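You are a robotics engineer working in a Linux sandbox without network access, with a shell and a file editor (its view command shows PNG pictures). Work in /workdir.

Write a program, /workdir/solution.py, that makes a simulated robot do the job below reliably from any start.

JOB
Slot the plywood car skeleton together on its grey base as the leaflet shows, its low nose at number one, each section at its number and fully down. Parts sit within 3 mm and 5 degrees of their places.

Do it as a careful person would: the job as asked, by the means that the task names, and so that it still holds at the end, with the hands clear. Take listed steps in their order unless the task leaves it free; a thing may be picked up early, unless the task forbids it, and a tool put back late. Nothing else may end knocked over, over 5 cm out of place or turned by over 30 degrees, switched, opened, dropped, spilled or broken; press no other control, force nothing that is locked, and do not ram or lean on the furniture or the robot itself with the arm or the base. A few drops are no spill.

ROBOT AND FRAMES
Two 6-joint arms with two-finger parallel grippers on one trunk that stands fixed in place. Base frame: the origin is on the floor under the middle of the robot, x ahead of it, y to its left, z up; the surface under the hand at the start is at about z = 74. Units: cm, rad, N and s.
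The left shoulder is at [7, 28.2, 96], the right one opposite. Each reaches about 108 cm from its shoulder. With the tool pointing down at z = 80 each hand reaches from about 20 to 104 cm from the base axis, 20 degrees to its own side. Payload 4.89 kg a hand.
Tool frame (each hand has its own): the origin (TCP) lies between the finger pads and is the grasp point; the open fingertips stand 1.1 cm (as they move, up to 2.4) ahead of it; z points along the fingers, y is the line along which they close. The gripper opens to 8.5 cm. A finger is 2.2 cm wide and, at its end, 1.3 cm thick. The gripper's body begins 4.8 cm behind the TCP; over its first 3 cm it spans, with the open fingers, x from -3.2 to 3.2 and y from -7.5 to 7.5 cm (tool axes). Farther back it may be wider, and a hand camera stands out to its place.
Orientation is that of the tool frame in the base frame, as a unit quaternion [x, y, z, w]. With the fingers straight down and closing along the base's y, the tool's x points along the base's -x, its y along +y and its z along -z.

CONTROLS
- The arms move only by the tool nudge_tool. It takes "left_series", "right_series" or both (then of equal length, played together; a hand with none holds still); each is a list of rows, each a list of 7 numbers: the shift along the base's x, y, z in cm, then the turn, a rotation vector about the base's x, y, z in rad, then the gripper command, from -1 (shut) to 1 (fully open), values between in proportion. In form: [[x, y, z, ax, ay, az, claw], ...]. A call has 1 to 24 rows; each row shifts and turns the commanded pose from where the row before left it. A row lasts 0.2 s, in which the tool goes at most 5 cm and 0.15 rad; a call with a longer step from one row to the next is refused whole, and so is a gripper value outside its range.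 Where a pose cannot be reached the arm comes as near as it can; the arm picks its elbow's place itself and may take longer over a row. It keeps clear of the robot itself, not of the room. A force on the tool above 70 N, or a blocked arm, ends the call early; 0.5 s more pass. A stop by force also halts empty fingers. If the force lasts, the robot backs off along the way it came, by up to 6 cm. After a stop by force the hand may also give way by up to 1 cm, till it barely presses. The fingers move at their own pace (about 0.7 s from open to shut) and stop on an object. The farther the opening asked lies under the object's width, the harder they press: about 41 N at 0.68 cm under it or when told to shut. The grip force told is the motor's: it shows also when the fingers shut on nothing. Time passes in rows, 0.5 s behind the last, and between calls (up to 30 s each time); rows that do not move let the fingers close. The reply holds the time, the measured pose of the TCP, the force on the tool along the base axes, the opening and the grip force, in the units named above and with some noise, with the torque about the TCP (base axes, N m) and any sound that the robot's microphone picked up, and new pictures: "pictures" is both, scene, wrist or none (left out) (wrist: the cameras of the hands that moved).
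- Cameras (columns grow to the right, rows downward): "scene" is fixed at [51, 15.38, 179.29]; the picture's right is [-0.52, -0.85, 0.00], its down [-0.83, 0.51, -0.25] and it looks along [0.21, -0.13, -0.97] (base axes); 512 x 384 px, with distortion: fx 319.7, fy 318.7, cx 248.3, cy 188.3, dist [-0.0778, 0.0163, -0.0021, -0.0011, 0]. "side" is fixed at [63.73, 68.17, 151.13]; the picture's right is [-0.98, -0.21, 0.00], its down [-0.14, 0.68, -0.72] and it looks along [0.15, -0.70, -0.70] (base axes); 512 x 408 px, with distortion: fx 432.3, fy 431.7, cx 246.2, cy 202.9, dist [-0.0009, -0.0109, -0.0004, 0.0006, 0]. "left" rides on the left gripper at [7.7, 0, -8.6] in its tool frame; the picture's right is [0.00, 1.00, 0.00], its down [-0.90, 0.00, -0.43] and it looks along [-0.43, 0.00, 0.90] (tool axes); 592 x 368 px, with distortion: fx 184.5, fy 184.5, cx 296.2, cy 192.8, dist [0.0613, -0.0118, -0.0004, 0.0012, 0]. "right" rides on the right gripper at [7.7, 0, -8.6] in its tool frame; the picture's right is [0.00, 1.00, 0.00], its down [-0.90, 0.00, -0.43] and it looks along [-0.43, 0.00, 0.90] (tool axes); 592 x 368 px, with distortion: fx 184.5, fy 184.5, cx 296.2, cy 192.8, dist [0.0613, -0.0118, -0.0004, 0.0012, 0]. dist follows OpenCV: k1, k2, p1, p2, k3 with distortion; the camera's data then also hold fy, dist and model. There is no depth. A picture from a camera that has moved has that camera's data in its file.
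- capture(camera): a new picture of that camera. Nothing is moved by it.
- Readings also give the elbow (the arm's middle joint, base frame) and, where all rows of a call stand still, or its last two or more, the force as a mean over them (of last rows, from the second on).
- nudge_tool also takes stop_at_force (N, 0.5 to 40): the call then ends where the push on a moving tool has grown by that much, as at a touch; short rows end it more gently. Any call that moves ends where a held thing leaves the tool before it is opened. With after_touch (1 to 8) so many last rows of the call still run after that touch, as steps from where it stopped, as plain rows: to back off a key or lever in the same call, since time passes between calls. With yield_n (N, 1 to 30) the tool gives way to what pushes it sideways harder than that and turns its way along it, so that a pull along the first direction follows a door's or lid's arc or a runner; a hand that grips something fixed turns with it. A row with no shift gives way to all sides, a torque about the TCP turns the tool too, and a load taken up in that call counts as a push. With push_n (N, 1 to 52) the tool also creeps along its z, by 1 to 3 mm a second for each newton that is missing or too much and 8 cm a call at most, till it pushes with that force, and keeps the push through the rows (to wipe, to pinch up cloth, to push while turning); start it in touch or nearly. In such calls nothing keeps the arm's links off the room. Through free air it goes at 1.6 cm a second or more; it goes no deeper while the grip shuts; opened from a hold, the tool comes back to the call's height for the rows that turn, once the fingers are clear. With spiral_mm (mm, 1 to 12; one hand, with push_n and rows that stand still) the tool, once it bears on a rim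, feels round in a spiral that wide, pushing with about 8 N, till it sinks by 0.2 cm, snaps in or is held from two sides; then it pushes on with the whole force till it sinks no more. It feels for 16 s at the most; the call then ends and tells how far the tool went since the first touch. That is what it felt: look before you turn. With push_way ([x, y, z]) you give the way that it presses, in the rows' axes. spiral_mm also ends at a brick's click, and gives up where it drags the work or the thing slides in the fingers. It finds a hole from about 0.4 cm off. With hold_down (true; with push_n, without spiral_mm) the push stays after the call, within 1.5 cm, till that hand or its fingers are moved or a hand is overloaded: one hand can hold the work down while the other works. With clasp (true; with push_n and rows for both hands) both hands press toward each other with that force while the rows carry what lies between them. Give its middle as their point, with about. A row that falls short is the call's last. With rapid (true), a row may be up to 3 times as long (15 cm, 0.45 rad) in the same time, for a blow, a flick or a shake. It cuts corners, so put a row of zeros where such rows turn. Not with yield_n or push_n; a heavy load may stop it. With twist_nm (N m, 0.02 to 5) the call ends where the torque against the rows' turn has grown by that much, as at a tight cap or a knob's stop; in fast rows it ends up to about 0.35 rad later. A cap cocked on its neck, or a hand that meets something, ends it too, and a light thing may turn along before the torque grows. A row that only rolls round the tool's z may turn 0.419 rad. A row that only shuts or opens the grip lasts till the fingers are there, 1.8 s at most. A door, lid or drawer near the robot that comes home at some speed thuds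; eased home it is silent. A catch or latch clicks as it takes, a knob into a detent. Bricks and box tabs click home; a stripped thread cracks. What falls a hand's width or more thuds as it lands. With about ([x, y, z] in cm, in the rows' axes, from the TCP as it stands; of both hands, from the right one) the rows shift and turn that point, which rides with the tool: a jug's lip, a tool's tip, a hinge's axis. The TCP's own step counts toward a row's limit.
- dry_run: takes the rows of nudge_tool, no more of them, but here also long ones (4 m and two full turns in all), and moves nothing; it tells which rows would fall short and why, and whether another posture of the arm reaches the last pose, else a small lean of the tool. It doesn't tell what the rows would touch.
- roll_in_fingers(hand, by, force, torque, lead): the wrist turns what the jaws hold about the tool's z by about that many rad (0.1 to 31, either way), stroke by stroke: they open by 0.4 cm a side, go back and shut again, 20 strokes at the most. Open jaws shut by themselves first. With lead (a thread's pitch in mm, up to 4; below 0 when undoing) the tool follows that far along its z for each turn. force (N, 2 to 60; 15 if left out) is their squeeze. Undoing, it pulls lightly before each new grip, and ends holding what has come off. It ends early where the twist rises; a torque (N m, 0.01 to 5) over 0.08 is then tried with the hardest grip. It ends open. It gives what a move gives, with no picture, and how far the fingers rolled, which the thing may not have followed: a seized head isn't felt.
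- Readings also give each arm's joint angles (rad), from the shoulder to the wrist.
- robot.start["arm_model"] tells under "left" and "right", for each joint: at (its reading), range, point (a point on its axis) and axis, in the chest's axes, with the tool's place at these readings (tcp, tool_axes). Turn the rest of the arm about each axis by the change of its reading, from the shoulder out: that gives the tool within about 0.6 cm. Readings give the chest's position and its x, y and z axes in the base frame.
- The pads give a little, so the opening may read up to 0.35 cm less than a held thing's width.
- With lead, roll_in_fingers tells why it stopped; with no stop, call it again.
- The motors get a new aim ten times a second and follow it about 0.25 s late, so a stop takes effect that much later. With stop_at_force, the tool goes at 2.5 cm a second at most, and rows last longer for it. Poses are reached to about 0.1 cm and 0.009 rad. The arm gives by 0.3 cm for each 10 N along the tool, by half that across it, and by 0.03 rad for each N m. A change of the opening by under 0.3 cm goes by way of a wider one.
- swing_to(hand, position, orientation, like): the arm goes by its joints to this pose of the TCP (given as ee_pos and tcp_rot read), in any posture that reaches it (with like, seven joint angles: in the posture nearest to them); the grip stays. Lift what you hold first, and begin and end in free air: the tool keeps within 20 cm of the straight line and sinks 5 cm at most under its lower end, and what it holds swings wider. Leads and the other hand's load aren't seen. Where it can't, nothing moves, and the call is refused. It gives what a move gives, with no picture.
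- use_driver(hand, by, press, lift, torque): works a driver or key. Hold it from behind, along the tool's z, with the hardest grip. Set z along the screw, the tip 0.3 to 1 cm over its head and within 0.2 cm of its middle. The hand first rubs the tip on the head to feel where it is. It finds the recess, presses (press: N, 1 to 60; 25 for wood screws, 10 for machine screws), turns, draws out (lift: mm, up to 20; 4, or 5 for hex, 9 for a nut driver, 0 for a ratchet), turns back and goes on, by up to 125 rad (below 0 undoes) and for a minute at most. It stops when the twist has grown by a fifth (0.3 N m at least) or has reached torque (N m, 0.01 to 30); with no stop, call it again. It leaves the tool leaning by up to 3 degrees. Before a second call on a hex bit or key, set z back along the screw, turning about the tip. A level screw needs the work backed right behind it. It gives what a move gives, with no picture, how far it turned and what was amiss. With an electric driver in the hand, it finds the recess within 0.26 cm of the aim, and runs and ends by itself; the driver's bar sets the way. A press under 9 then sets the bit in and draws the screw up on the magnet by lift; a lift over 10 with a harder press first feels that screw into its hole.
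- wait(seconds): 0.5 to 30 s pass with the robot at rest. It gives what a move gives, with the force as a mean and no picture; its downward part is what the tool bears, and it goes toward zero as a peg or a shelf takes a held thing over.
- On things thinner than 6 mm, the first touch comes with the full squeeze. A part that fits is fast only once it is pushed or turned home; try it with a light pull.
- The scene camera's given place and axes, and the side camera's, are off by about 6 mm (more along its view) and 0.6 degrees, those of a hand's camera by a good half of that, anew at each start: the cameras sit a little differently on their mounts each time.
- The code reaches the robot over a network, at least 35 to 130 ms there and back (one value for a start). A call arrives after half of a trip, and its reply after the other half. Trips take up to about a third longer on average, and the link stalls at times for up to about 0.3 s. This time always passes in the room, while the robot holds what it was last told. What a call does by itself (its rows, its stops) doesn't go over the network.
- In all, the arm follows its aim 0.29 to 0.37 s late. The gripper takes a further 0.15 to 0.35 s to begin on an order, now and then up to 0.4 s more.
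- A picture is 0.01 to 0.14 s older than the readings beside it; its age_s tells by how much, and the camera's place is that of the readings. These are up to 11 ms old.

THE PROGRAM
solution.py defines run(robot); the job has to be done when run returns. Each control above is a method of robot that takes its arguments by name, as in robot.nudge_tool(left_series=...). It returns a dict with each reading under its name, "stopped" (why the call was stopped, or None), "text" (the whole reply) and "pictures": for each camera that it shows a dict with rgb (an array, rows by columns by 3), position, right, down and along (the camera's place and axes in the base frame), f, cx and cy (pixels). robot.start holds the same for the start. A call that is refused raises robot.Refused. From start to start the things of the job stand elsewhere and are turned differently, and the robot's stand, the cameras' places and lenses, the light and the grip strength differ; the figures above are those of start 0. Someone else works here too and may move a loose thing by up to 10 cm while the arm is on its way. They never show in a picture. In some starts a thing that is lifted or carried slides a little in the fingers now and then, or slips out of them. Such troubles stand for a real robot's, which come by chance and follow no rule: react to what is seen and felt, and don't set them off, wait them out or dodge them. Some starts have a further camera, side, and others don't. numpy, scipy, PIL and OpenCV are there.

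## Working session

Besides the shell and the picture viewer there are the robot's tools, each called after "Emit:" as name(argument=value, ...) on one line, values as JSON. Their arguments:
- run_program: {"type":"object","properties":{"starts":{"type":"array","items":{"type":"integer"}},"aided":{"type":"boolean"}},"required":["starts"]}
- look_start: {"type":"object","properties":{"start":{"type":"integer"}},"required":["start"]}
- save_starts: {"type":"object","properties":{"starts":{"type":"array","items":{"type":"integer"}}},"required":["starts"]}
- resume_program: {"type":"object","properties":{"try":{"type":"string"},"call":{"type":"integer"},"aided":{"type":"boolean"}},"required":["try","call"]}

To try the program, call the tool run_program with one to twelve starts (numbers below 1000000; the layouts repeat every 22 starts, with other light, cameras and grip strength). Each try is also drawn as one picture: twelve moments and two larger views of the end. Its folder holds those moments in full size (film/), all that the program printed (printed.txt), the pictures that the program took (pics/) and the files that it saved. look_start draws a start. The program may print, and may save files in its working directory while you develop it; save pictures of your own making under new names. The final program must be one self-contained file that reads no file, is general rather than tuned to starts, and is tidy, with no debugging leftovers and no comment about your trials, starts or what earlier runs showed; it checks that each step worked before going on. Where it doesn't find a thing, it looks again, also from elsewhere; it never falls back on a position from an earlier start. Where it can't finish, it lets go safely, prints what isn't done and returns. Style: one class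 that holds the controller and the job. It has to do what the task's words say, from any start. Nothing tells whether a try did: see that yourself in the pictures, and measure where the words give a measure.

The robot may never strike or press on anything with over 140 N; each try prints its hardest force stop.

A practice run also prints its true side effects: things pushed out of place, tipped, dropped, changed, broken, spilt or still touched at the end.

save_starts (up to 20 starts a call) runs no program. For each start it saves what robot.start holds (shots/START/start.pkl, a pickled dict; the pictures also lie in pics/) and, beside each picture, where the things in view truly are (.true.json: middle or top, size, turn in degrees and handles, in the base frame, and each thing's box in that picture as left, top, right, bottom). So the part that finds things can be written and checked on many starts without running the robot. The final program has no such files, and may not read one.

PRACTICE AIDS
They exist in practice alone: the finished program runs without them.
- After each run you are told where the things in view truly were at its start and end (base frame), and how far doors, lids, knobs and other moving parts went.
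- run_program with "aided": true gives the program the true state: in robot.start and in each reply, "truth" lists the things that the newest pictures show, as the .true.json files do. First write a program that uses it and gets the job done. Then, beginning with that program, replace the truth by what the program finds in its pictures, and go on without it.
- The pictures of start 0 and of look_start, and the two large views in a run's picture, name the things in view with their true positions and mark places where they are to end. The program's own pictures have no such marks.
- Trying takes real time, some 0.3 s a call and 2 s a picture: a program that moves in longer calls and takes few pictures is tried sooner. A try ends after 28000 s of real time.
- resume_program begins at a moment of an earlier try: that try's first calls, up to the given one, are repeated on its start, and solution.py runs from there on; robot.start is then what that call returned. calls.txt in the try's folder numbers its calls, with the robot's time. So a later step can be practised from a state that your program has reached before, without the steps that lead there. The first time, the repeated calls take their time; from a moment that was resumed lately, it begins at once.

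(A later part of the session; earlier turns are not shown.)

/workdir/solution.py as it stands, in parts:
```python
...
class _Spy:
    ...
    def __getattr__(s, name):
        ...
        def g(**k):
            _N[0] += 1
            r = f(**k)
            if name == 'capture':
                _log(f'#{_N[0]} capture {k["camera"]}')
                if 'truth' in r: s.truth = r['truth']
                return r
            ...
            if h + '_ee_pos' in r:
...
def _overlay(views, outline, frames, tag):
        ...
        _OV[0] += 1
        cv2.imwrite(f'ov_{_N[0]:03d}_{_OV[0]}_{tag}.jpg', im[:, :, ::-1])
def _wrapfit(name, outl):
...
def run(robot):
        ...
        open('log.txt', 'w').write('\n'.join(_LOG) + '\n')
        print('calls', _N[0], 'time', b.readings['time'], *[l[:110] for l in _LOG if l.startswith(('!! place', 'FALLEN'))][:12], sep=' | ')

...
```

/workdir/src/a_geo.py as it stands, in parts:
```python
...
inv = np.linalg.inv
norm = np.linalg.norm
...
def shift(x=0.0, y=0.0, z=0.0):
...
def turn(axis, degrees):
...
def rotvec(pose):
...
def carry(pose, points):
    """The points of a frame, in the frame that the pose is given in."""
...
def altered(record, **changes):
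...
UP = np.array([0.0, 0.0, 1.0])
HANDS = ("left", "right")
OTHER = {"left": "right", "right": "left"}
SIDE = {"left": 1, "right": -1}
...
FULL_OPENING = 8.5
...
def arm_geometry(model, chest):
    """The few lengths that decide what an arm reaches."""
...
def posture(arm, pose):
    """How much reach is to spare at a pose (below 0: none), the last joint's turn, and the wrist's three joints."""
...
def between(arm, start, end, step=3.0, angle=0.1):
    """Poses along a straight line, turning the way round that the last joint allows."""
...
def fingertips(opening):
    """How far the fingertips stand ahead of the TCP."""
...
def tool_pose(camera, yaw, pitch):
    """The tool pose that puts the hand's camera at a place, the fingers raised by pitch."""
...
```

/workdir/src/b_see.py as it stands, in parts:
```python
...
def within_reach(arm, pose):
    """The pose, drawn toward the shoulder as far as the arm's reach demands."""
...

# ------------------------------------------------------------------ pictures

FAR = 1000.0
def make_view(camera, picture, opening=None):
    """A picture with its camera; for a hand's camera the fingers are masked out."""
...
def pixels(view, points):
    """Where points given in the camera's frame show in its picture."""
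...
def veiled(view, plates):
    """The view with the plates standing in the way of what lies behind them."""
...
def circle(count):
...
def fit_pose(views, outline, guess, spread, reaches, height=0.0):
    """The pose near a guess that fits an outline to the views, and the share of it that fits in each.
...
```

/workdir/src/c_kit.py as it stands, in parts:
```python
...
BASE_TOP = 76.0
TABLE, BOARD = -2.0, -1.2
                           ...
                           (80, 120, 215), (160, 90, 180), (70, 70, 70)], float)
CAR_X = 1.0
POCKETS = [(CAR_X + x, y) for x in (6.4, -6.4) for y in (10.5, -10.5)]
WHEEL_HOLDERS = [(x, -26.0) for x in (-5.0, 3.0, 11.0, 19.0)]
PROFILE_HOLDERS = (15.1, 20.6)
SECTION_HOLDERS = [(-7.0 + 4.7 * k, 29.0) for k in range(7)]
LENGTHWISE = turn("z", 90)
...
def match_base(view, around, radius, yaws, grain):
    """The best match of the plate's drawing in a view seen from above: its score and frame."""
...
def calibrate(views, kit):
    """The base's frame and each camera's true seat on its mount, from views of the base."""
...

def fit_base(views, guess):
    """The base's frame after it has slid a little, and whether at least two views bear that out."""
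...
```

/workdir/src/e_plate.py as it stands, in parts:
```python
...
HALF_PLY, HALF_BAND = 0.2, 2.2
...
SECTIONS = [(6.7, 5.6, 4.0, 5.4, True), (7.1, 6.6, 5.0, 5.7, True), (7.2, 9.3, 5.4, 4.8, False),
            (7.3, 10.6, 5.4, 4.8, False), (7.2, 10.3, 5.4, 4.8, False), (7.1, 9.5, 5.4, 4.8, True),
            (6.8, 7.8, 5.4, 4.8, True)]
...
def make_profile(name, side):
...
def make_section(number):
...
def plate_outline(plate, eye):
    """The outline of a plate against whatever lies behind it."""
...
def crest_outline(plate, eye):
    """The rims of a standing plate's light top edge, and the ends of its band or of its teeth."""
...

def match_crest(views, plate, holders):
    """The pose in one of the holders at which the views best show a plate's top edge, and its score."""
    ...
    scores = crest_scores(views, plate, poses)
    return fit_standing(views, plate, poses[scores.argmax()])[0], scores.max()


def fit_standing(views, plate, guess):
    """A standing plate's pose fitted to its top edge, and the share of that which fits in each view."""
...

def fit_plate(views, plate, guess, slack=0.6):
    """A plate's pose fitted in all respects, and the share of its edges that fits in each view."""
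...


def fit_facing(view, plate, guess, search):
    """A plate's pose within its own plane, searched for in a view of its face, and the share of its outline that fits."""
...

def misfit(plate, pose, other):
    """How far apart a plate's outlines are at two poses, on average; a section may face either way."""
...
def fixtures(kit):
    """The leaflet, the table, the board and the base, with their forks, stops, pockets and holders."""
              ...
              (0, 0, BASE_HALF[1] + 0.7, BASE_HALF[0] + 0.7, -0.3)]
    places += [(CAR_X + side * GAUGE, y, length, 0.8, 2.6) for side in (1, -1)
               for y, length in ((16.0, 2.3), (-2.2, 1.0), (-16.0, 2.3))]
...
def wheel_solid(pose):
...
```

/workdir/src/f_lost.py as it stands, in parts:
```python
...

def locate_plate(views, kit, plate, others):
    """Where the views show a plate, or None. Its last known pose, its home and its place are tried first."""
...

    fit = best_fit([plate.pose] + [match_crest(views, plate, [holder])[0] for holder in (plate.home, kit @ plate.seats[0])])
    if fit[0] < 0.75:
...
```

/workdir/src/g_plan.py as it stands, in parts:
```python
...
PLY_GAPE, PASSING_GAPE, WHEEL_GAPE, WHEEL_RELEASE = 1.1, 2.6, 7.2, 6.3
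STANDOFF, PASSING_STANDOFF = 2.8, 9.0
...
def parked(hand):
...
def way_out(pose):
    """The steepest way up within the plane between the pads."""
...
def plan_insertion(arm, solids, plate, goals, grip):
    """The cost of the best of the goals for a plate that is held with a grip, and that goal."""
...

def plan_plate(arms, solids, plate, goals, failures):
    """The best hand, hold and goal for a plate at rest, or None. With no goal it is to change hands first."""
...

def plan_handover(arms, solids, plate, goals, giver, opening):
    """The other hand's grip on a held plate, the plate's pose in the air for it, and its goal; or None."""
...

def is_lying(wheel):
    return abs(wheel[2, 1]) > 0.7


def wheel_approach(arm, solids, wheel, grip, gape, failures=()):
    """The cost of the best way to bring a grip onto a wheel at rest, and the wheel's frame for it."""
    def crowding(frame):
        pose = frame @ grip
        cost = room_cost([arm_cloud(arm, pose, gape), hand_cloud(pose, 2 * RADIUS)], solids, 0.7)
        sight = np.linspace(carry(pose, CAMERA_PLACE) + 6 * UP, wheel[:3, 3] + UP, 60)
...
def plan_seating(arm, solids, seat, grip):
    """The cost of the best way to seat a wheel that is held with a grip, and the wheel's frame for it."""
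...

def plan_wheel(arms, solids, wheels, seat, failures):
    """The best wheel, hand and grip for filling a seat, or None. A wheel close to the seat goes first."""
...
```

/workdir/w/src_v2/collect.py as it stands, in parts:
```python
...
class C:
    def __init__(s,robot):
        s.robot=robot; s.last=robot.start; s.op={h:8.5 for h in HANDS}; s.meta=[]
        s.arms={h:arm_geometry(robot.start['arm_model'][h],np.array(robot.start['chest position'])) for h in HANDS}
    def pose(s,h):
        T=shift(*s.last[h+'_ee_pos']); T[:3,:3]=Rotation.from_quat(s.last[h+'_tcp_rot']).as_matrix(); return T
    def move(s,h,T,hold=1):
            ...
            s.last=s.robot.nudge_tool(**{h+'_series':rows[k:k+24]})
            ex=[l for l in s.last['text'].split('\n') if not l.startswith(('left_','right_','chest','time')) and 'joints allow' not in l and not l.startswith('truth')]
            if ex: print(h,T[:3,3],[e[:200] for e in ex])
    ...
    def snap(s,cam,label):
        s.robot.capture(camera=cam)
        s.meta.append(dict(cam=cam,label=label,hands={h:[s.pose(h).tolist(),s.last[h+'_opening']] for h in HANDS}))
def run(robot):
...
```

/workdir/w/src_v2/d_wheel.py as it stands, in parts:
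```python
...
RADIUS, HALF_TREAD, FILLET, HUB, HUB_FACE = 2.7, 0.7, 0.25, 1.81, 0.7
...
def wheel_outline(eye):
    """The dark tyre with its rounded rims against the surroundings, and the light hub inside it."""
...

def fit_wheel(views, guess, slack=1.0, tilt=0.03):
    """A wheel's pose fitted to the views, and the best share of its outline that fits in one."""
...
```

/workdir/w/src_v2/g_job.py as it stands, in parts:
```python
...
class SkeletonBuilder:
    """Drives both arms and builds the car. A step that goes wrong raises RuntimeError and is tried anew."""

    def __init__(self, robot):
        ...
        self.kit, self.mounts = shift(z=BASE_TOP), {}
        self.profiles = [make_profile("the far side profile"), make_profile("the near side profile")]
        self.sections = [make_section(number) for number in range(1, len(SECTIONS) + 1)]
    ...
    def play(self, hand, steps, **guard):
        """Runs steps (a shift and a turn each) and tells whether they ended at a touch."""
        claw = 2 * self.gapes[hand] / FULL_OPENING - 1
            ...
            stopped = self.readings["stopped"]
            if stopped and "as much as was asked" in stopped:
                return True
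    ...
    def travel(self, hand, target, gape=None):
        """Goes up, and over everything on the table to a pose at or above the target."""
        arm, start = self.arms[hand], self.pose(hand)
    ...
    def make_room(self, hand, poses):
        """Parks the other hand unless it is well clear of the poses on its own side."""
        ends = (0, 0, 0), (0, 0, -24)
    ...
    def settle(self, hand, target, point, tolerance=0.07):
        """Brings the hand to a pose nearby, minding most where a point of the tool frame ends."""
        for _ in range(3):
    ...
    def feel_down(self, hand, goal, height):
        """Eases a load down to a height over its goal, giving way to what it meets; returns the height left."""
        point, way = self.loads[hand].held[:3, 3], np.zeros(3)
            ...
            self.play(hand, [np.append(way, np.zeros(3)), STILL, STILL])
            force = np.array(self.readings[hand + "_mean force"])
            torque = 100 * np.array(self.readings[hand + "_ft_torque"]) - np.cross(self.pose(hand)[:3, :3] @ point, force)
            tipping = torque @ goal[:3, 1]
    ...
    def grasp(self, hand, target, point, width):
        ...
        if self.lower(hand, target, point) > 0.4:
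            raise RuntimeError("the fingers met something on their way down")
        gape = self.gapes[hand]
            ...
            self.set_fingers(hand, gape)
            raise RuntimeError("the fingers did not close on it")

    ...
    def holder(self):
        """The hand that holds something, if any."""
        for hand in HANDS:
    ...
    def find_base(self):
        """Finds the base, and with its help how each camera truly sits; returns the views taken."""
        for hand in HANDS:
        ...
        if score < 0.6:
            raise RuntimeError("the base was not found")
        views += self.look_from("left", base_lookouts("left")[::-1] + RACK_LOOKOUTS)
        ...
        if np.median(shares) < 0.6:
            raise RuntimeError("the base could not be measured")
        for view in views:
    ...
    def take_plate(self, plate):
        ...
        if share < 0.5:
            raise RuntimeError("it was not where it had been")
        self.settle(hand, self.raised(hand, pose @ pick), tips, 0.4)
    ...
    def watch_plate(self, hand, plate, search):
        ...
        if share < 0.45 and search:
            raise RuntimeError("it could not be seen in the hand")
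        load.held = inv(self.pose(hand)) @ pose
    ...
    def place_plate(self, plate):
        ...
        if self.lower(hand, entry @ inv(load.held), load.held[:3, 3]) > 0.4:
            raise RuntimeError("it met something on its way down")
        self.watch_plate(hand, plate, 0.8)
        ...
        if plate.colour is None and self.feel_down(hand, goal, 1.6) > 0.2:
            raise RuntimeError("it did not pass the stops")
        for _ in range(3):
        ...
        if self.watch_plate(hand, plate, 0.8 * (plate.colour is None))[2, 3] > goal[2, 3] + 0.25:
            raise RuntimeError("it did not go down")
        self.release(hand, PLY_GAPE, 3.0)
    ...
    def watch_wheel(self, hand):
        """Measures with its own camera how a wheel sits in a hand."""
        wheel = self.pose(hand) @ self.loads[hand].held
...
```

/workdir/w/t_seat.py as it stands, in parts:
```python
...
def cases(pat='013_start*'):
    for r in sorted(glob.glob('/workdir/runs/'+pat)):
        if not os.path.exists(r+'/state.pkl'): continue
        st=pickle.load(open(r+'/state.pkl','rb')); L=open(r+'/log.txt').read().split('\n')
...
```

```bash
cd /workdir && sed -i 's/for holder in (plate.home, kit @ plate.seats\[0\])\])/for holder in kit @ [plate.home, plate.seats[0]]])/' src/f_lost.py && cat > src/h_job.py <<'EOF'


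# ------------------------------------------------------------------- the job

SAFE_LEVEL = 13.8
TOLERANCE = 0.25
ATTEMPTS, ROUNDS = 5, 3
STILL = np.zeros(6)

# A lookout is the place of a hand's camera in the kit frame, with the tool's yaw and pitch.
BASE_LOOKOUTS = {hand: [((-2, 26 * side, 22), -90 * side, 40), ((-3, 11 * side, 24), -90 * side, 0), ((-8, 6 * side, 22), 0, 0),
                        ((-4, -5 * side, 23), 90 * side, 0), ((-22, 0, 18), 0, 40)] for hand, side in SIDE.items()}
CAR_LOOKOUTS = [lookout for side in (1, -1) for lookout in (
    ((-20, 9 * side, 20), 0, 35), ((6, 10 * side, 27), 0, 0), ((9, 26 * side, 22), -100 * side, 35))]
RACK_LOOKOUTS = [((7, 42, 22), -90, 15), ((-6, 29, 26), 0, 10)]
WHEEL_LOOKOUTS = [((-4, 0, 23), 0, 40), ((-8, -28, 30), 0, 5), ((6, -26, 28), 0, 20), ((8, -48, 28), 90, 20)]
SPARE_LOOKOUTS = RACK_LOOKOUTS + [((18, 22, 28), 0, 10), ((18, -8, 28), 0, 10)]
# The yaw, elevation and pitch from which a lost plate is looked for, at first and after that.
BEARINGS = ([(-105, 55, 30), (-55, 50, 35), (0, 85, 0), (0, 48, 37), (55, 50, 35), (105, 55, 30)],
            [(-150, 68, 0), (-80, 38, 45), (80, 38, 45), (150, 68, 0)])


class SkeletonBuilder:
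    """Drives both arms and builds the car. A step that goes wrong raises RuntimeError and is tried anew."""

    def __init__(self, robot):
        self.robot, self.readings = robot, robot.start
        chest = np.array(robot.start["chest position"])
        self.arms = {hand: arm_geometry(robot.start["arm_model"][hand], chest) for hand in HANDS}
        self.gapes, self.loads = dict.fromkeys(HANDS, FULL_OPENING), dict.fromkeys(HANDS)
        self.kit, self.mounts = shift(75, 0, BASE_TOP), {}
        self.profiles = [make_profile("the far side profile", 1), make_profile("the near side profile", -1)]
        self.sections = [make_section(number) for number in range(1, len(SECTIONS) + 1)]
        self.pockets = [SimpleNamespace(name=f"the {'far' if x > CAR_X else 'near'} {'front' if y > 0 else 'rear'} wheel",
                                        seat=shift(x, y, RADIUS) @ LENGTHWISE, placed=False) for x, y in POCKETS]
        self.loose_wheels, self.failed_grips, self.troubles = [], [], {}

    # moving

    def pose(self, hand):
        pose = shift(*self.readings[hand + "_ee_pos"])
        pose[:3, :3] = Rotation.from_quat(self.readings[hand + "_tcp_rot"]).as_matrix()
        return pose

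    def opening(self, hand):
        return self.readings[hand + "_opening"]

    def holder(self):
        """The hand that holds something, if any."""
        return next((hand for hand in HANDS if self.loads[hand]), None)

    def check_loads(self):
        for hand, load in self.loads.items():
            if load and self.opening(hand) < 0.15:
                load.pose, self.loads[hand] = self.pose(hand) @ load.held, None
                raise RuntimeError("it slipped out of the fingers")

    def play(self, hand, steps, **guard):
        """Runs steps (a shift and a turn each) and tells whether they ended at a touch."""
        claw = 2 * self.gapes[hand] / FULL_OPENING - 1
        rows = [np.append(np.round(step, 4), claw).tolist() for step in steps]
        for start in range(0, len(rows), 24):
            self.readings = self.robot.nudge_tool(**{hand + "_series": rows[start:start + 24]}, **guard)
            stopped = self.readings["stopped"]
            if stopped and "as much as was asked" not in stopped:
                self.readings = self.robot.wait(seconds=1.5)
                self.check_loads()
                raise RuntimeError(stopped)
            self.check_loads()
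            if stopped:
                return True
        return False

    def follow(self, hand, poses):
        poses = [self.pose(hand)] + poses
        steps = [np.append(end[:3, 3] - start[:3, 3], rotvec(end @ inv(start))) for start, end in zip(poses, poses[1:])]
        rows = [step / count for step in steps
                for count in [int(max(norm(step[:3]) / 4.95, norm(step[3:]) / 0.148)) + 1] for _ in range(count)]
        self.play(hand, rows + [STILL])

    def slide(self, hand, way, pace=1.0, **guard):
        """Shifts a hand without turning it, and tells whether that ended at a touch."""
        count = int(norm(way) / pace) + 1
        return self.play(hand, [np.append(np.divide(way, count), np.zeros(3))] * count, **guard)

    def set_fingers(self, hand, gape):
        if gape != self.gapes[hand]:
            self.gapes[hand] = gape
            self.play(hand, [STILL])

    def raised(self, hand, pose):
        """The pose lifted until the arm and its load clear everything on the table."""
        cloud = arm_cloud(self.arms[hand], pose, self.gapes[hand])
        lowest = np.min(cloud[:, 2] - cloud[:, 3])
        if load := self.loads[hand]:
            lowest = min(lowest, carry(pose @ load.held, load.points)[:, 2].min())
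        return within_reach(self.arms[hand], shift(z=max(self.kit[2, 3] + SAFE_LEVEL - lowest, 0.0)) @ pose)

    def travel(self, hand, target, gape=None):
        """Goes up, and over everything on the table to a pose at or above the target."""
        arm, start = self.arms[hand], self.pose(hand)
        step = 3.0 if self.loads[hand] else 4.5
        top = self.raised(hand, start)
        way = [within_reach(arm, pose) for pose in between(arm, start, shift(z=top[2, 3] - start[2, 3]) @ start, step)]
        if gape not in (None, self.gapes[hand]):
            if top[2, 3] > start[2, 3] + 0.5:
                self.follow(hand, way)
            way, self.gapes[hand] = [], gape
        way += [self.raised(hand, pose) for pose in between(arm, top, self.raised(hand, target), step, 0.14)]
        self.follow(hand, way)

    def park(self, hand):
        if norm(self.pose(hand) - parked(hand)) > 1.0:
            self.travel(hand, parked(hand), None if self.loads[hand] else FULL_OPENING)

    def make_room(self, hand, poses):
        """Parks the other hand unless it is well clear of the poses on its own side."""
        ends = (0, 0, 0), (0, 0, -24)
        idle = np.max(SIDE[hand] * carry(self.pose(OTHER[hand]), ends)[:, 1])
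        if min(np.min(SIDE[hand] * carry(pose, ends)[:, 1]) for pose in poses) < idle + 13:
            self.park(OTHER[hand])

    def settle(self, hand, target, point, tolerance=0.07):
        """Brings the hand to a pose nearby, minding most where a point of the tool frame ends."""
        for _ in range(3):
            if norm(rotvec(target @ inv(self.pose(hand)))) < 0.011:
                break
            self.follow(hand, between(self.arms[hand], self.pose(hand), target, 1.0, 0.05))
        for _ in range(4):
            miss = carry(target, point) - carry(self.pose(hand), point)
            if norm(miss[:2]) < tolerance and abs(miss[2]) < 0.2 + tolerance:
                break
            self.slide(hand, miss)

    def lower(self, hand, target, point, stride=8.0, pace=0.5, way=UP):
        """Goes down to a pose in stages, the last against a way, until it is there or touches; returns the height left."""
        height = carry(self.pose(hand), point)[2] - carry(target, point)[2]
        for left in [*np.arange(STANDOFF, height - 0.8, stride)[::-1], 0.0]:
            stage = within_reach(self.arms[hand], shift(*left * UP + min(left, STANDOFF) * (way - UP)) @ target)
            if self.slide(hand, carry(stage, point) - carry(self.pose(hand), point), pace, stop_at_force=5):
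                break
        return carry(self.pose(hand), point)[2] - carry(target, point)[2]

    def feel_down(self, hand, goal, height):
        """Eases a load down to a height over its goal, giving way to what it meets; returns the height left."""
        point, way = self.loads[hand].held[:3, 3], np.zeros(3)
        for _ in range(12):
            left = carry(self.pose(hand), point)[2] - goal[2, 3] - height
            if left < 0.06:
                break
            way[2] = -min(0.3, left)
            self.play(hand, [np.append(way, np.zeros(3)), STILL, STILL])
            force = np.array(self.readings[hand + "_mean force"])
            torque = 100 * np.array(self.readings[hand + "_ft_torque"]) - np.cross(self.pose(hand)[:3, :3] @ point, force)
            tipping = torque @ goal[:3, 1]
            way = np.clip(0.04 * np.sign(force) * np.maximum(np.abs(force) - 0.4, 0), -0.12, 0.12)
            way += 0.1 * np.sign(tipping) * (abs(tipping) > 25) * goal[:3, 0]
            if force[2] > 10:
                break
            if abs(tipping) > 45:
                self.slide(hand, way * (1, 1, 0) + 0.3 * UP)
                way = np.zeros(3)
        return carry(self.pose(hand), point)[2] - goal[2, 3] - height

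    def shut_on(self, hand, thing, target, grip, width):
        """Shuts the fingers at a target; if they close on a thing of that width, it becomes the hand's load."""
        self.set_fingers(hand, 0.0)
        if 0.9 * width - 0.2 < self.opening(hand) < width + 0.3:
            thing.held = shift(*(inv(self.pose(hand)) @ target)[:3, 3] * (1, 0, 1)) @ inv(grip)
            self.loads[hand] = thing
        return self.loads[hand] is thing

    def grasp(self, hand, thing, target, grip, width, way=UP):
        """Lowers the open fingers over a thing, shuts them on it and lifts it a little."""
        gape, thing.origin = self.gapes[hand], thing.pose
        if self.lower(hand, target, (0, 0, fingertips(width)), way=way) > 0.4:
            trouble = "the fingers met something on their way down"
        elif not self.shut_on(hand, thing, target, grip, width):
            trouble = "the fingers did not close on it"
        elif self.slide(hand, STANDOFF * UP, 0.5, stop_at_force=15):
            trouble = "it is caught on something"
        else:
            return
        self.failed_grips.append(target)
        self.release(hand, gape, STANDOFF * way)
        raise RuntimeError(trouble)

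    def release(self, hand, gape, way):
        self.loads[hand] = None
        self.set_fingers(hand, gape)
        self.slide(hand, way, 1.5)

    def put_back(self):
        """Sets what a hand still holds down where it came from."""
        if hand := self.holder():
            load = self.loads[hand]
            target, point = load.origin @ inv(load.held), load.held[:3, 3]
            self.park(OTHER[hand])
            self.travel(hand, target)
            self.settle(hand, self.raised(hand, target), point)
            self.lower(hand, target, point)
            self.release(hand, min(self.opening(hand) + 1.0, FULL_OPENING), STANDOFF * way_out(target))

    # looking

    def look(self, camera):
        picture = self.robot.capture(camera=camera)["pictures"][camera]
        view = make_view(camera, picture, self.opening(camera) if camera in HANDS else None)
        view.pose = view.pose @ self.mounts.get(camera, np.eye(4))
        return view

    def look_from(self, hand, lookouts):
        views = []
        for lookout in lookouts:
            self.park(OTHER[hand])
            self.travel(hand, self.kit @ tool_pose(*lookout), FULL_OPENING)
            views.append(self.look(hand))
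        return views

    def look_around(self, lookouts):
        """Views from the lookouts, each taken by the hand that reaches it best."""
        def viewer(lookout):
            return max(HANDS, key=lambda hand: posture(self.arms[hand], self.kit @ tool_pose(*lookout))[0])

        hands = sorted(HANDS, key=lambda hand: -norm(self.pose(hand) - parked(hand)))
        return [view for hand in hands for view in self.look_from(hand, [each for each in lookouts if viewer(each) == hand])]

    def resting(self, without=None):
        return [plate for plate in self.profiles + self.sections if plate.resting and plate is not without]

    def screened(self, views, without=None):
        """The views, knowing what the plates at rest cover in them."""
        return [veiled(view, self.resting(without)) for view in views]

    def solids(self, without=None):
        seated = [self.kit @ pocket.seat for pocket in self.pockets if pocket.placed]
        return fixtures(self.kit) + self.resting(without) + [wheel_solid(wheel) for wheel in seated]

    def surroundings(self, without=None):
        return self.solids(without) + [wheel_solid(wheel) for wheel in self.loose_wheels]

    def find_base(self):
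        """Finds the base, and with its help how each camera truly sits; returns the views taken."""
        def overviews():
            yield self.look("scene")
            for each in HANDS:
                yield from self.look_from(each, [((-15, 10 * SIDE[each], 45), 0, 0)])

        for hand in HANDS:
            self.park(hand)
        for overview in overviews():
            score, kit = match_base(overview, self.kit, 45, range(0, 360, 5), 0.6)
            if score > 0.6:
                break
        else:
            raise RuntimeError("the base was not found")
        self.kit = kit
        left = self.look_from("left", BASE_LOOKOUTS["left"][::-1] + RACK_LOOKOUTS)
        right = self.look_from("right", BASE_LOOKOUTS["right"] + WHEEL_LOOKOUTS)
        rough = match_base(left[2], self.kit, 4, range(-4, 5), 0.2)[1]
        kit, mounts, shares = calibrate([overview] + left[:5] + right[:5], rough)
        if np.median(shares) < 0.6:
            raise RuntimeError("the base could not be measured")
        self.kit, self.mounts = kit, mounts
        return [altered(view, pose=view.pose @ mounts[view.camera]) for view in left + right + [overview]]

    def follow_base(self, views):
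        """Measures the base anew, since its board slides on the table when it is pushed."""
        views = self.screened(views)
        kit, sure = fit_base(views, self.kit)
        if not sure:
            matches = [match_base(view, self.kit, 12, range(-30, 31, 3), 0.3) for view in views]
            kit, sure = fit_base(views, max(matches, key=first)[1])
        if sure:
            for plate in self.resting():
                plate.pose = kit @ inv(self.kit) @ plate.pose
            self.kit = kit

    def find_wheels(self, views):
        """Finds the wheels, and tells the seated from the loose ones; returns how many there are."""
        views, wheels = self.screened(views), []
        seats = [self.kit @ pocket.seat for pocket in self.pockets]
        guesses = [seat for seat, pocket in zip(seats, self.pockets) if pocket.placed]
        fits = [fit_wheel(views, guess, 1.0, 0.5, 0.08) for guess in guesses + self.loose_wheels + spot_wheels(views, self.kit)]
        for pose, share in sorted(fits, key=lambda fit: -fit[1]):
            if share > 0.75 and all(norm((pose - other)[:3, 3]) > 1.3 + 1.2 * is_lying(pose) for other in wheels):
                wheels.append(pose)
        self.loose_wheels = [wheel for wheel in wheels if not any(is_seated(wheel, seat) for seat in seats)]
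        for seat, pocket in zip(seats, self.pockets):
            pocket.placed = any(is_seated(wheel, seat) for wheel in wheels)
        return len(wheels)

    def find_plate(self, plate):
        """Looks from all round for a plate that is not where it was thought to be."""
        spot = np.clip(carry(inv(self.kit), plate.pose[:3, 3]), (-5, -25, 0), (24, 33, 0))
        views = []
        for bearings in BEARINGS:
            views += self.look_around([(carry(turn("z", yaw) @ turn("y", rise), (-31, 0, 0)) + spot, yaw, pitch)
                                       for yaw, rise, pitch in bearings])
            self.follow_base(views)
            pose = locate_plate(self.screened(views), self.kit, plate, self.resting())
            if pose is not None:
                plate.resting, plate.placed = True, misfit(plate, pose, self.kit @ plate.seats[0]) < TOLERANCE
                plate.pose = self.kit @ plate.seats[0] if plate.placed else pose
                return
        raise RuntimeError("it was not found")

    def check_plate(self, plate, views):
        """Tells whether a plate shows at its place in the car, fully down."""
        goal = self.kit @ plate.seats[0]
        pose, shares = fit_plate(self.screened(views, plate), plate, goal)
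        plate.pose = goal
        plate.placed = plate.resting = shares.max() > 0.45 and misfit(plate, pose, goal) < TOLERANCE
        return plate.placed

    def survey(self):
        views = self.find_base()
        holders = [[shift(x, 0, BOARD) @ turn("z", yaw) for yaw in (90, -90)] for x in PROFILE_HOLDERS]
        holders += [[shift(x, y, BOARD) @ LENGTHWISE for x, y in SECTION_HOLDERS]] * len(self.sections)
        for plate, places in zip(self.profiles + self.sections, holders):
            plate.pose, score = match_crest(views[:-1] if plate.colour is None else views[5:7], plate, self.kit @ places)
            plate.home, plate.resting = inv(self.kit) @ plate.pose, score > 0.3
        self.find_wheels(views)

    def inspect(self):
        """Checks what has been built so far, and finds the wheels that are still loose."""
        wheels_in = all(pocket.placed for pocket in self.pockets)
        views = self.look_around(CAR_LOOKOUTS + ([] if wheels_in else WHEEL_LOOKOUTS[1:]))
        self.follow_base(views)
        for plate in [section for section in self.sections if section.placed] or self.profiles:
            if plate.placed:
                self.check_plate(plate, views)
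        if self.find_wheels(views) < len(self.pockets):
            self.find_wheels(views + self.look_around(SPARE_LOOKOUTS + (WHEEL_LOOKOUTS[1:] if wheels_in else [])))

    # plates

    def take_plate(self, plate, goals):
        """Grips a plate and lifts it; returns the goal that suits the grip, or None."""
        plan = plan_plate(self.arms, self.surroundings(plate), plate, goals, self.failed_grips)
        plate.resting = False
        if plan is None:
            raise RuntimeError("the fingers cannot get at it")
        hand, pick = plan.hand, plate.pose @ plan.pick
        standoff = shift(*STANDOFF * way_out(pick))
        self.make_room(hand, [pick, parked(OTHER[hand]) if plan.goal is None else plan.goal @ plan.grip])
        self.travel(hand, standoff @ pick, plan.gape)
        if plate.pose[2, 2] > 0.99:
            pose, shares = fit_standing([self.look(hand)], plate, plate.pose)
            if shares[0] < 0.5:
                raise RuntimeError("it was not where it had been")
            plate.pose, pick = pose, pose @ plan.pick
        self.settle(hand, self.raised(hand, standoff @ pick), (0, 0, fingertips(plan.width)), 0.4)
        self.grasp(hand, plate, pick, plan.grip, plan.width, way_out(pick))
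        return plan.goal

    def hand_over(self, plate, goals):
        """Passes a plate to the other hand, which takes it so that it can be set in; returns the goal for that."""
        giver = self.holder()
        taker, tips = OTHER[giver], (0, 0, fingertips(2 * HALF_PLY))
        plan = plan_handover(self.arms, self.surroundings(), plate, goals, giver, self.opening(giver))
        if plan is None:
            raise RuntimeError("it cannot be set in as it is held")
        self.park(taker)
        self.travel(giver, plan.pose @ inv(plate.held))
        self.travel(taker, plan.pose @ plan.grip @ shift(z=-PASSING_STANDOFF), PASSING_GAPE)
        pose = self.pose(giver) @ plate.held
        for back, slack in ((4.0, 1.5), (0.0, 0.6)):
            pose, shares = fit_plate([self.look(camera) for camera in (*HANDS, "scene")], plate, pose, slack)
            target = pose @ plan.grip
            self.settle(taker, target @ shift(z=-4.0), tips, 0.2)
            if shares.max() < 0.45 or self.slide(taker, (4.0 - back) * target[:3, 2], 0.5, stop_at_force=5):
                break
        else:
            if self.shut_on(taker, plate, target, plan.grip, 2 * HALF_PLY):
                plate.origin = self.kit @ plate.home
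                self.release(giver, min(self.opening(giver) + 2.0, FULL_OPENING), -PASSING_STANDOFF * self.pose(giver)[:3, 2])
                self.park(giver)
                return plan.goal
        self.release(taker, PASSING_GAPE, -PASSING_STANDOFF * self.pose(taker)[:3, 2])
        raise RuntimeError("the other hand could not take it")

    def watch_plate(self, hand, plate, searches):
        """Measures with the other hand's camera how a plate sits in a hand."""
        view = self.look(OTHER[hand])
        for search in searches:
            pose, shares = fit_facing(view, plate, self.pose(hand) @ plate.held, search)
            if shares[0] > 0.45:
                plate.held = inv(self.pose(hand)) @ pose
                return
        raise RuntimeError("it could not be seen in the hand")

    def insert(self, plate, goal):
        """Carries a plate over its goal, eases it down into its forks or slots and lets go of it."""
        hand = self.holder()
        x, y, z = carry(inv(self.kit), goal[:3, 3])
        if plate.colour is None:
            lookout, mouth = ((x - 27, 0, 20), 0, 50), FORK_HEIGHT
        else:
            lookout = (x, y - 28 * SIDE[hand], 20), 90 * SIDE[hand], 50
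            mouth = np.interp(y - 0.55 * np.sign(y + 1), self.profiles[0].xs, self.profiles[0].tops) - z
        entry = shift(z=mouth + 0.5) @ goal
        self.travel(hand, goal @ inv(plate.held))
        self.travel(OTHER[hand], self.kit @ tool_pose(*lookout), FULL_OPENING)
        self.watch_plate(hand, plate, (2.0, 4.0))
        self.settle(hand, self.raised(hand, goal @ inv(plate.held)), plate.held[:3, 3], 0.4)
        if self.lower(hand, entry @ inv(plate.held), plate.held[:3, 3]) > 0.4:
            raise RuntimeError("it met something on its way down")
        self.watch_plate(hand, plate, (0.8,))
        self.settle(hand, entry @ inv(plate.held), plate.held[:3, 3])
        if plate.colour is None and self.feel_down(hand, goal, 1.6) > 0.2:
            raise RuntimeError("it did not pass the stops")
        for _ in range(3):
            left = self.lower(hand, goal @ inv(plate.held), plate.held[:3, 3], 3.0, 0.4)
            if left < 0.2 or plate.colour is None or self.feel_down(hand, goal, max(left - 1.0, 0.0)) > 0.3:
                break
        if left > 1.8:
            raise RuntimeError("it did not go down")
        self.release(hand, PLY_GAPE, 3.0 * UP)

    def place_plate(self, plate):
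        if not (self.holder() or plate.resting):
            self.find_plate(plate)
        if plate.placed:
            return
        hand, goals = self.holder(), list(self.kit @ plate.seats)
        if hand:
            goal = plan_insertion(self.arms[hand], self.surroundings(), plate, goals, inv(plate.held))[1]
        else:
            goal = self.take_plate(plate, goals)
        self.insert(plate, self.hand_over(plate, goals) if goal is None else goal)
        if not self.check_plate(plate, [self.look(hand) for hand in HANDS]):
            raise RuntimeError("it does not sit in its place")

    # wheels

    def sight_wheel(self, hand, wheel, slack):
        pose, share = fit_wheel(self.screened([self.look(hand)]), wheel, slack, 0.03, 0.01)
        if share < 0.5:
            raise RuntimeError("it was not where it had been")
        return pose

    def take_wheel(self, seat):
        plan = plan_wheel(self.arms, self.solids(), self.loose_wheels, seat, self.failed_grips)
        if plan is None:
            raise RuntimeError("no wheel was found within reach")
        hand, grip, hub = plan.hand, plan.grip, inv(plan.grip)[:3, 3]
        self.make_room(hand, [plan.frame @ grip, seat @ grip])
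        self.travel(hand, plan.frame @ grip, WHEEL_GAPE)
        wheel = self.sight_wheel(hand, plan.frame, 1.0)
        self.settle(hand, self.raised(hand, wheel @ grip), hub, 0.6)
        if self.slide(hand, carry(shift(z=5) @ wheel @ grip, hub) - carry(self.pose(hand), hub), 0.5, stop_at_force=5):
            self.failed_grips.append(wheel @ grip)
            raise RuntimeError("the fingers met something on their way down")
        wheel = self.sight_wheel(hand, wheel, 0.6)
        self.settle(hand, shift(z=5) @ wheel @ grip, hub, 0.25)
        self.grasp(hand, SimpleNamespace(pose=wheel, points=RADIUS * circle(12)[:, [0, 2, 1]]), wheel @ grip, grip, 2 * RADIUS)
        self.loose_wheels = [other for other in self.loose_wheels if other is not plan.wheel]

    def watch_wheel(self, hand):
        """Measures with its own camera how a wheel sits in a hand."""
        wheel, share = fit_wheel(self.screened([self.look(hand)]), self.pose(hand) @ self.loads[hand].held, 0.8, 0.5, 0.15)
        if share > 0.7:
            self.loads[hand].held = inv(self.pose(hand)) @ wheel

    def place_wheel(self, pocket):
        if not self.holder() and pocket.name in self.troubles:
            self.inspect()
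        if pocket.placed:
            return
        seat = self.kit @ pocket.seat
        if not self.holder():
            self.take_wheel(seat)
        hand = self.holder()
        wheel = self.loads[hand]
        goal = plan_seating(self.arms[hand], self.surroundings(), seat, inv(wheel.held))[1]
        if goal is None:
            raise RuntimeError("it cannot be seated as it is held")
        self.travel(hand, goal @ inv(wheel.held))
        self.watch_wheel(hand)
        self.settle(hand, self.raised(hand, goal @ inv(wheel.held)), wheel.held[:3, 3], 0.3)
        if self.lower(hand, shift(z=1.2) @ goal @ inv(wheel.held), wheel.held[:3, 3], 12.0) > 0.4:
            raise RuntimeError("it met something on its way down")
        self.watch_wheel(hand)
        self.settle(hand, shift(z=1.2) @ goal @ inv(wheel.held), wheel.held[:3, 3], 0.1)
        if self.feel_down(hand, goal, 0.0) > 0.25:
            raise RuntimeError("it did not go down")
        self.release(hand, WHEEL_RELEASE, 4.0 * UP)
        pocket.placed = True
        if not is_seated(self.sight_wheel(hand, goal, 0.6), seat):
            raise RuntimeError("it does not sit in its pocket")

    # the whole

    def attempt(self, name, step, *arguments):
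        """Runs a step until it works, and tells whether it did."""
        for _ in range(ATTEMPTS):
            try:
                step(*arguments)
                return True
            except (RuntimeError, self.robot.Refused) as setback:
                self.troubles[name] = str(setback)
        return False

    def complete(self, tasks):
        """Places the parts that are not in place and looks the car over, until all of them are."""
        for _ in range(ROUNDS):
            if all(part.placed for _, part in tasks):
                break
            for step, part in tasks:
                if not part.placed and not self.attempt(part.name, step, part):
                    if not self.attempt("letting go", self.put_back):
                        return
            self.attempt("the inspection", self.inspect)

    def build(self):
        profiles = [(self.place_plate, profile) for profile in self.profiles]
        wheels = [(self.place_wheel, pocket) for pocket in self.pockets]
        sections = [(self.place_plate, section) for section in self.sections]
        if self.attempt("the survey", self.survey):
            for tasks in (profiles, profiles + wheels, wheels + sections):
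                self.complete(tasks)
                if self.holder() or not all(profile.placed for profile in self.profiles):
                    break
        for hand in HANDS:
            self.attempt("clearing the hands", self.park, hand)
        for _, part in profiles + wheels + sections:
            if not part.placed:
                print(f"Not done: {part.name} is not in place; {self.troubles.get(part.name, 'an earlier step failed')}.")


def run(robot):
    SkeletonBuilder(robot).build()
EOF
python3 - <<'EOF'
def sub(path, old, new, count=1):
    s=open(path).read(); assert old in s, (path, old[:60]); open(path,'w').write(s.replace(old,new,count))
sub('/workdir/src/c_kit.py',"CAR_X = 1.0\n","CAR_X, FORK_HEIGHT = 1.0, 2.6\n")
sub('/workdir/src/e_plate.py',"length, 0.8, 2.6) for side","length, 0.8, FORK_HEIGHT) for side")
sub('/workdir/src/g_plan.py','''def is_lying(wheel):
    return abs(wheel[2, 1]) > 0.7


''','')
s=open('/workdir/src/d_wheel.py').read()
s+='''

def is_lying(wheel):
    return abs(wheel[2, 1]) > 0.7


def is_seated(wheel, seat):
    return norm((wheel - seat)[:3, 3]) < 0.3 and norm(np.cross(wheel[:3, 1], seat[:3, 1])) < np.radians(5)
'''
open('/workdir/src/d_wheel.py','w').write(s)
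EOF
cat > src/z_dev.py <<'EOF'


# ---- dev logging
import time as _time, traceback as _tb, json as _json, pickle as _pk
np.set_printoptions(precision=2, suppress=True, linewidth=200)
_LOG = []; _B = [None]; _N = [0]; _VIEWS = []
def _log(*a):
    _LOG.append(' '.join(str(x) for x in a))
    with open('log.txt', 'a') as f: f.write(_LOG[-1] + '\n')
def _k(P):
    Q = inv(_B[0].kit) @ P
    return f'{Q[:3,3]} x{Q[:3,0].round(2).tolist()} y{Q[:3,1].round(2).tolist()} z{Q[:3,2].round(2).tolist()}'
class _Spy:
    def __init__(s, robot): s.r = robot; s.start = robot.start; s.Refused = robot.Refused
    def __getattr__(s, name):
        f = getattr(s.r, name)
        def g(**k):
            _N[0] += 1
            r = f(**k)
            if name == 'capture':
                _log(f'#{_N[0]} capture {k["camera"]}')
                s.truth = r.get('truth')
                return r
            hs = [h for h in HANDS if h + '_series' in k] or [_B[0].holder() or 'left']
            h = hs[0]; rows = np.array(k.get(h + '_series', [[0] * 7]))
            ex = [l[:170] for l in r['text'].split('\n') if not l.startswith(('left_', 'right_', 'chest', 'time', 'truth')) and 'joints allow' not in l]
            o = {a: b for a, b in k.items() if 'series' not in a}
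            _log(f'#{_N[0]} t{r["time"]:.0f} {h[0].upper()} n{len(rows)} d{rows[:,:3].sum(0)} r{norm(rows[:,3:6].sum(0)):.3f} g{(rows[-1,6]+1)*4.25:.1f} {o or ""} -> {carry(inv(_B[0].kit), r[h+"_ee_pos"])} F{r.get(h+"_mean force",r[h+"_wrist_force"])} T{r[h+"_ft_torque"]} o{r[h+"_opening"]} {r[h+"_grip_force"]}N', *ex)
            return r
        return g
_OV = [0]
def _overlay(views, outline, frames, tag):
    for v, fr in list(zip(views, frames))[:3]:
        e = outline(inv(fr)[:3, 3]); p = pixels(v, carry(fr, e[:, 0]))
        if not np.isfinite(p).all(): continue
        H, W = v.image.shape[:2]
        lo = np.clip(p.min(0) - 25, 0, (W - 40, H - 40)).astype(int); hi = np.maximum(np.clip(p.max(0) + 25, 0, (W, H)).astype(int), lo + 40)
        z = max(1, min(5, int(900 / (hi - lo).max())))
        im = cv2.resize(v.image[lo[1]:hi[1], lo[0]:hi[0]].astype(np.uint8), None, fx=z, fy=z, interpolation=cv2.INTER_CUBIC)
        for q in (p - lo + 0.5) * z - 0.5: cv2.circle(im, tuple(int(round(c)) for c in q), 1, (255, 0, 255), -1)
        _OV[0] += 1
        cv2.imwrite(f'ov_{_N[0]:03d}_{_OV[0]}_{tag}.jpg', im[:, :, ::-1])
def _wrapfit(name, outl):
    f = globals()[name]
    def g(views, *a, **k):
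        pose, share = f(views, *a, **k)
        vs = views if isinstance(views, list) else [views]
        guess = [x for x in a if isinstance(x, np.ndarray)][0]; d = inv(guess) @ pose
        nm = getattr(a[0], 'name', '')
        if name != 'fit_wheel' or len(vs) == 1 or share > 0.6:
            _log(f'   {name} {nm} share {np.round(share, 2)} moved {d[:3,3]} {np.degrees(rotvec(d))}', f'misfit {misfit(a[0], pose, guess):.2f}' if nm else '', 'at', _k(pose) if name != 'fit_base' else '')
        if len(vs) <= 3 and outl: _overlay(vs, lambda eye: outl(a, eye), [inv(v.pose) @ pose for v in vs], name[4:])
        if name == 'fit_facing':
            kit, sh = fit_pose(_B[0].screened(vs), base_outline, _B[0].kit, (1.0, 1.0, 0, 0, 0, 0.03), (0.8, 0.5, 0.3, 0.2, 0.2)); d = inv(_B[0].kit) @ kit
            _log(f'     base in that view {sh} {d[:2,3]} {np.degrees(rotvec(d))[2]:.2f}')
        return pose, share
    globals()[name] = g
_wrapfit('fit_facing', lambda a, eye: plate_outline(a[0], eye))
_wrapfit('fit_plate', lambda a, eye: plate_outline(a[0], eye))
_wrapfit('fit_standing', lambda a, eye: crest_outline(a[0], eye))
_wrapfit('fit_wheel', lambda a, eye: wheel_outline(eye))
_wrapfit('fit_base', None)
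def _wrapplan(name):
    f = globals()[name]
    def g(*a, **k):
        t = _time.process_time(); p = f(*a, **k)
        if name == 'match_crest': _log(f'   match_crest {a[1].name} {p[1]:.2f}')
        elif p is None or name == 'locate_plate': _log(f'   {name} {None if p is None else _k(p)} ({_time.process_time()-t:.0f}s)')
        else: _log(f'   {name} ({_time.process_time()-t:.0f}s)', *[f'{n}={np.round(v,1) if isinstance(v,float) else v}' for n, v in vars(p).items() if not isinstance(v, np.ndarray)], 'grip', p.grip[:3, 3], p.grip[:3, 2])
        return p
    globals()[name] = g
for _n in ('plan_plate', 'plan_handover', 'plan_wheel', 'locate_plate', 'match_crest'): _wrapplan(_n)
def _wrapstep(name):
    f = getattr(SkeletonBuilder, name)
    def g(self, *a, **k):
        _log('==', name, *[getattr(x, 'name', x) for x in a if not isinstance(x, (list, np.ndarray))])
        try: return f(self, *a, **k)
        except Exception as e:
            _log('!!', name, repr(e)[:200]); raise
    setattr(SkeletonBuilder, name, g)
for _n in [n for n in vars(SkeletonBuilder) if n.startswith(('place_', 'find_', 'put_', 'hand_over', 'inspect', 'survey'))]: _wrapstep(_n)
_look = SkeletonBuilder.look
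def _looked(self, camera):
    _VIEWS.append((_N[0] + 1, camera, self.opening(camera) if camera in HANDS else None)); return _look(self, camera)
SkeletonBuilder.look = _looked
def run(robot):
    _LOG.clear(); _N[0] = 0; _VIEWS.clear()
    b = _B[0] = SkeletonBuilder(_Spy(robot))
    try: b.build()
    except Exception:
        _log(_tb.format_exc()); print(_tb.format_exc()[-300:])
    finally:
        _log('kit', b.kit[:3, 3], rotvec(b.kit)[2])
        _pk.dump(dict(kit=b.kit, mounts=b.mounts, arms=b.arms, plates=b.profiles + b.sections, pockets=b.pockets, loose=b.loose_wheels, views=_VIEWS), open('state.pkl', 'wb'))
        open('log.txt', 'w').write('\n'.join(_LOG) + '\n')
        print('calls', _N[0], 'time', b.readings['time'], *[l[3:100].replace('RuntimeError', '') for l in _LOG if l.startswith(('!! place', '!! insp', '!! put', '!! surv', 'DROP'))][:10], sep=' | ')
EOF
./mk.sh
cat > w/t_lost.py <<'EOF'
from drops import *
def refresh(d):
    P=[make_profile(d.plates[0].name,1),make_profile(d.plates[1].name,-1)]+[make_section(n) for n in range(1,8)]
    for k,(p,q) in enumerate(zip(P,d.plates)):
        p.pose,p.placed,p.resting=q.pose,q.placed,q.pose is not None
        p.home=shift(PROFILE_HOLDERS[k],0,BOARD)@LENGTHWISE if k<2 else shift(*SECTION_HOLDERS[[7,1,6,2,4,5,3].index(k-1)],BOARD)@LENGTHWISE
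    d.plates=P
    for v in d.views: v.depth=np.full(v.free.shape,FAR,np.float32)
    d.plate=([p for p in P if p.name==d.tag]+[None])[0]
def truth_of(d):
    T=[t for t in d.truth if t['name'].startswith('plywood')]
    known=[carry(p.pose,(0,0,p.tops.max()/2)) for p in d.plates if p.resting]
    return [t for t in T if all(norm(np.array(t['centre'])-k)>0.8 for k in known)]
EOF
cat > w/t_lost2.py <<'EOF'
from t_lost import *
D=[d for d in load() if d.tag!='wheel']
sel=sys.argv[1]; last=None; res={}
for d in D:
    run_=d.id.split('.')[0]
    if sel!='all' and run_ not in sel.split(','): continue
    refresh(d)
    if run_!=last: found={}
    last=run_
    for p in d.plates:
        if p.name in found: p.pose,p.resting=found[p.name],True
    T=truth_of(d); T=[t for t in T if ('side' in t['name'])==(d.plate.colour is None) and abs(sorted(t['size'])[1]-d.plate.tops.max())<0.25]
    known=[p for p in d.plates if p.resting]
    t=time.time()
    views=[veiled(v,known) for v in d.views[1:]]
    kit,sure=fit_base(views,d.kit); db=inv(d.kit)@kit
    prof=d.plate.colour is None
    d.plate.pose=d.kit@shift(d.place[0],0 if prof else d.place[1],14)@LENGTHWISE
    pose=locate_plate(views,d.kit,d.plate,known)
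    s=f'{d.id} {d.tag[:12]} {time.time()-t:.0f}s base {sure} {db[:2,3].round(2)} {np.degrees(rotvec(db)[2]):.2f}'
    if pose is None: print(s,'NONE',[carry(inv(d.kit),t['centre']).round(0).tolist() for t in T],flush=True); continue
    mid=carry(pose,(0,0,d.plate.tops.max()/2)); err=min([norm(mid-t['centre']) for t in T]+[99])
    print(s,'err %.2f'%err,'at',carry(inv(d.kit),mid).round(0),'normal z %.2f up %.2f'%(abs(pose[2,1]),pose[2,2]),'%.2f'%np.sort(fit_plate(views,d.plate,pose)[1])[-4:].mean(),flush=True)
    found[d.tag]=pose; res[d.id]=(pose,dict(found))
pickle.dump(res,open(sys.argv[2],'wb'))
EOF
cd w && (OMP_NUM_THREADS=1 python3 t_lost2.py 15,16,17,18,19,22 f1.pkl > l1.txt 2>&1 & OMP_NUM_THREADS=1 python3 t_lost2.py 23,24,25,26,27,28 f2.pkl > l2.txt 2>&1; wait; cat l1.txt l2.txt)
```

```text
1673 solution.py
15.0 the near sid 16s base True [0.04 0.  ] 0.07 NONE [[7.0, -0.0, 5.0]]
15.1 section 7 15s base True [0.04 0.02] 0.10 err 0.11 at [-4.  7.  1.] normal z 0.98 up 0.17 0.83
15.2 section 4 28s base True [0.03 0.01] 0.04 err 0.08 at [7. 8. 9.] normal z 0.01 up 0.94 0.79
16.0 the far side 17s base True [-0.01 -0.01] 0.02 err 0.04 at [8. 0. 1.] normal z 0.91 up 0.42 0.74
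16.1 the near sid 33s base True [ 0.01 -0.04] -0.03 err 0.10 at [14.  0.  2.] normal z 1.00 up 0.07 0.76
16.2 section 5 26s base True [-0.01 -0.01] 0.08 err 0.14 at [ 8. -0.  3.] normal z 0.98 up -0.06 0.73
16.3 section 4 17s base True [ 0.   -0.01] 0.07 err 0.09 at [5. 5. 4.] normal z 0.97 up 0.16 0.81
17.0 the near sid 27s base True [-0.01  0.  ] 0.04 err 0.13 at [ 8. -0.  3.] normal z 0.66 up 0.75 0.63
17.1 section 4 25s base True [ 0.03 -0.04] -0.06 err 0.09 at [ 8. 21.  3.] normal z 0.80 up -0.02 0.78
18.0 the near sid 23s base True [ 0.02 -0.03] 0.05 err 0.09 at [20.  0.  7.] normal z 0.00 up 1.00 0.68
18.1 section 5 25s base True [ 0.01 -0.03] -0.07 err 0.20 at [16. 29.  4.] normal z 0.01 up 1.00 0.66
18.2 section 3 33s base True [ 0.01 -0.03] -0.04 err 0.07 at [14. -0. -1.] normal z 1.00 up 0.01 0.79
19.2 section 2 37s base True [ 0.08 -0.02] 0.01 NONE [[9.0, 29.0, 2.0]]
19.3 section 1 49s base True [ 0.07 -0.01] 0.00 err 0.08 at [ 1. 15.  6.] normal z 0.95 up -0.31 0.82
23.2 section 3 19s base True [0.01 0.  ] 0.01 err 0.10 at [ 5. 18.  4.] normal z 0.55 up 0.82 0.90
23.3 section 4 13s base True [0.03 0.01] 0.05 err 0.14 at [30. 17.  0.] normal z 0.95 up -0.31 0.75
24.2 section 1 18s base True [ 0.05 -0.02] -0.09 err 0.11 at [ 1. 15.  6.] normal z 0.95 up 0.30 0.76
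24.3 section 7 26s base True [ 0.04 -0.03] -0.17 NONE [[-133.0, 33.0, -72.0]]
24.4 section 4 37s base True [ 0.03 -0.04] -0.04 err 0.07 at [16. 31.  4.] normal z 0.13 up -0.99 0.83
25.2 section 1 25s base True [-0.   -0.02] -0.04 err 0.12 at [ 1. 21.  2.] normal z 0.32 up 0.95 0.79
25.3 section 5 26s base True [ 0.02 -0.03] 0.04 err 0.13 at [13. 28.  4.] normal z 0.26 up 0.97 0.83
26.0 the far side 28s base True [-0.01  0.01] 0.00 err 0.04 at [4. 0. 6.] normal z 0.38 up 0.92 0.86
26.1 the near sid 20s base True [-0.01 -0.01] -0.04 NONE [[5.0, 0.0, 6.0]]
26.2 section 1 20s base True [-0.03  0.01] 0.03 NONE [[-60.0, 15.0, -76.0]]
26.3 section 6 31s base True [0.02 0.01] 0.04 err 0.13 at [-3.  5.  1.] normal z 1.00 up -0.07 0.82
27.0 the far side 21s base True [-0.01 -0.  ] -0.00 err 0.02 at [ 3. -0.  9.] normal z 0.00 up 1.00 0.78
27.1 the near sid 37s base False [-0.01  0.  ] -0.02 err 0.10 at [-4. -0.  3.] normal z 1.00 up 0.01 0.75
27.2 section 1 39s base True [-0.04 -0.02] -0.10 NONE [[-5.0, 29.0, 2.0]]
27.3 section 6 1s base True [-0.07 -0.03] -0.15 err 0.09 at [ 2. 29.  4.] normal z 0.00 up 1.00 0.84
28.0 the far side 1s base True [-0.01 -0.01] -0.01 err 0.05 at [4. 0. 6.] normal z 0.00 up 1.00 0.79
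28.1 the near sid 1s base True [ 0.02 -0.  ] 0.03 err 0.10 at [21.  0.  5.] normal z 0.00 up 1.00 0.77
28.2 section 6 31s base True [ 0.02 -0.  ] 0.02 err 0.11 at [ 2. 21.  1.] normal z 0.93 up 0.35 0.73
28.3 section 1 23s base True [ 0.04 -0.03] -0.10 err 0.11 at [-1. 26.  1.] normal z 0.98 up -0.19 0.80
```

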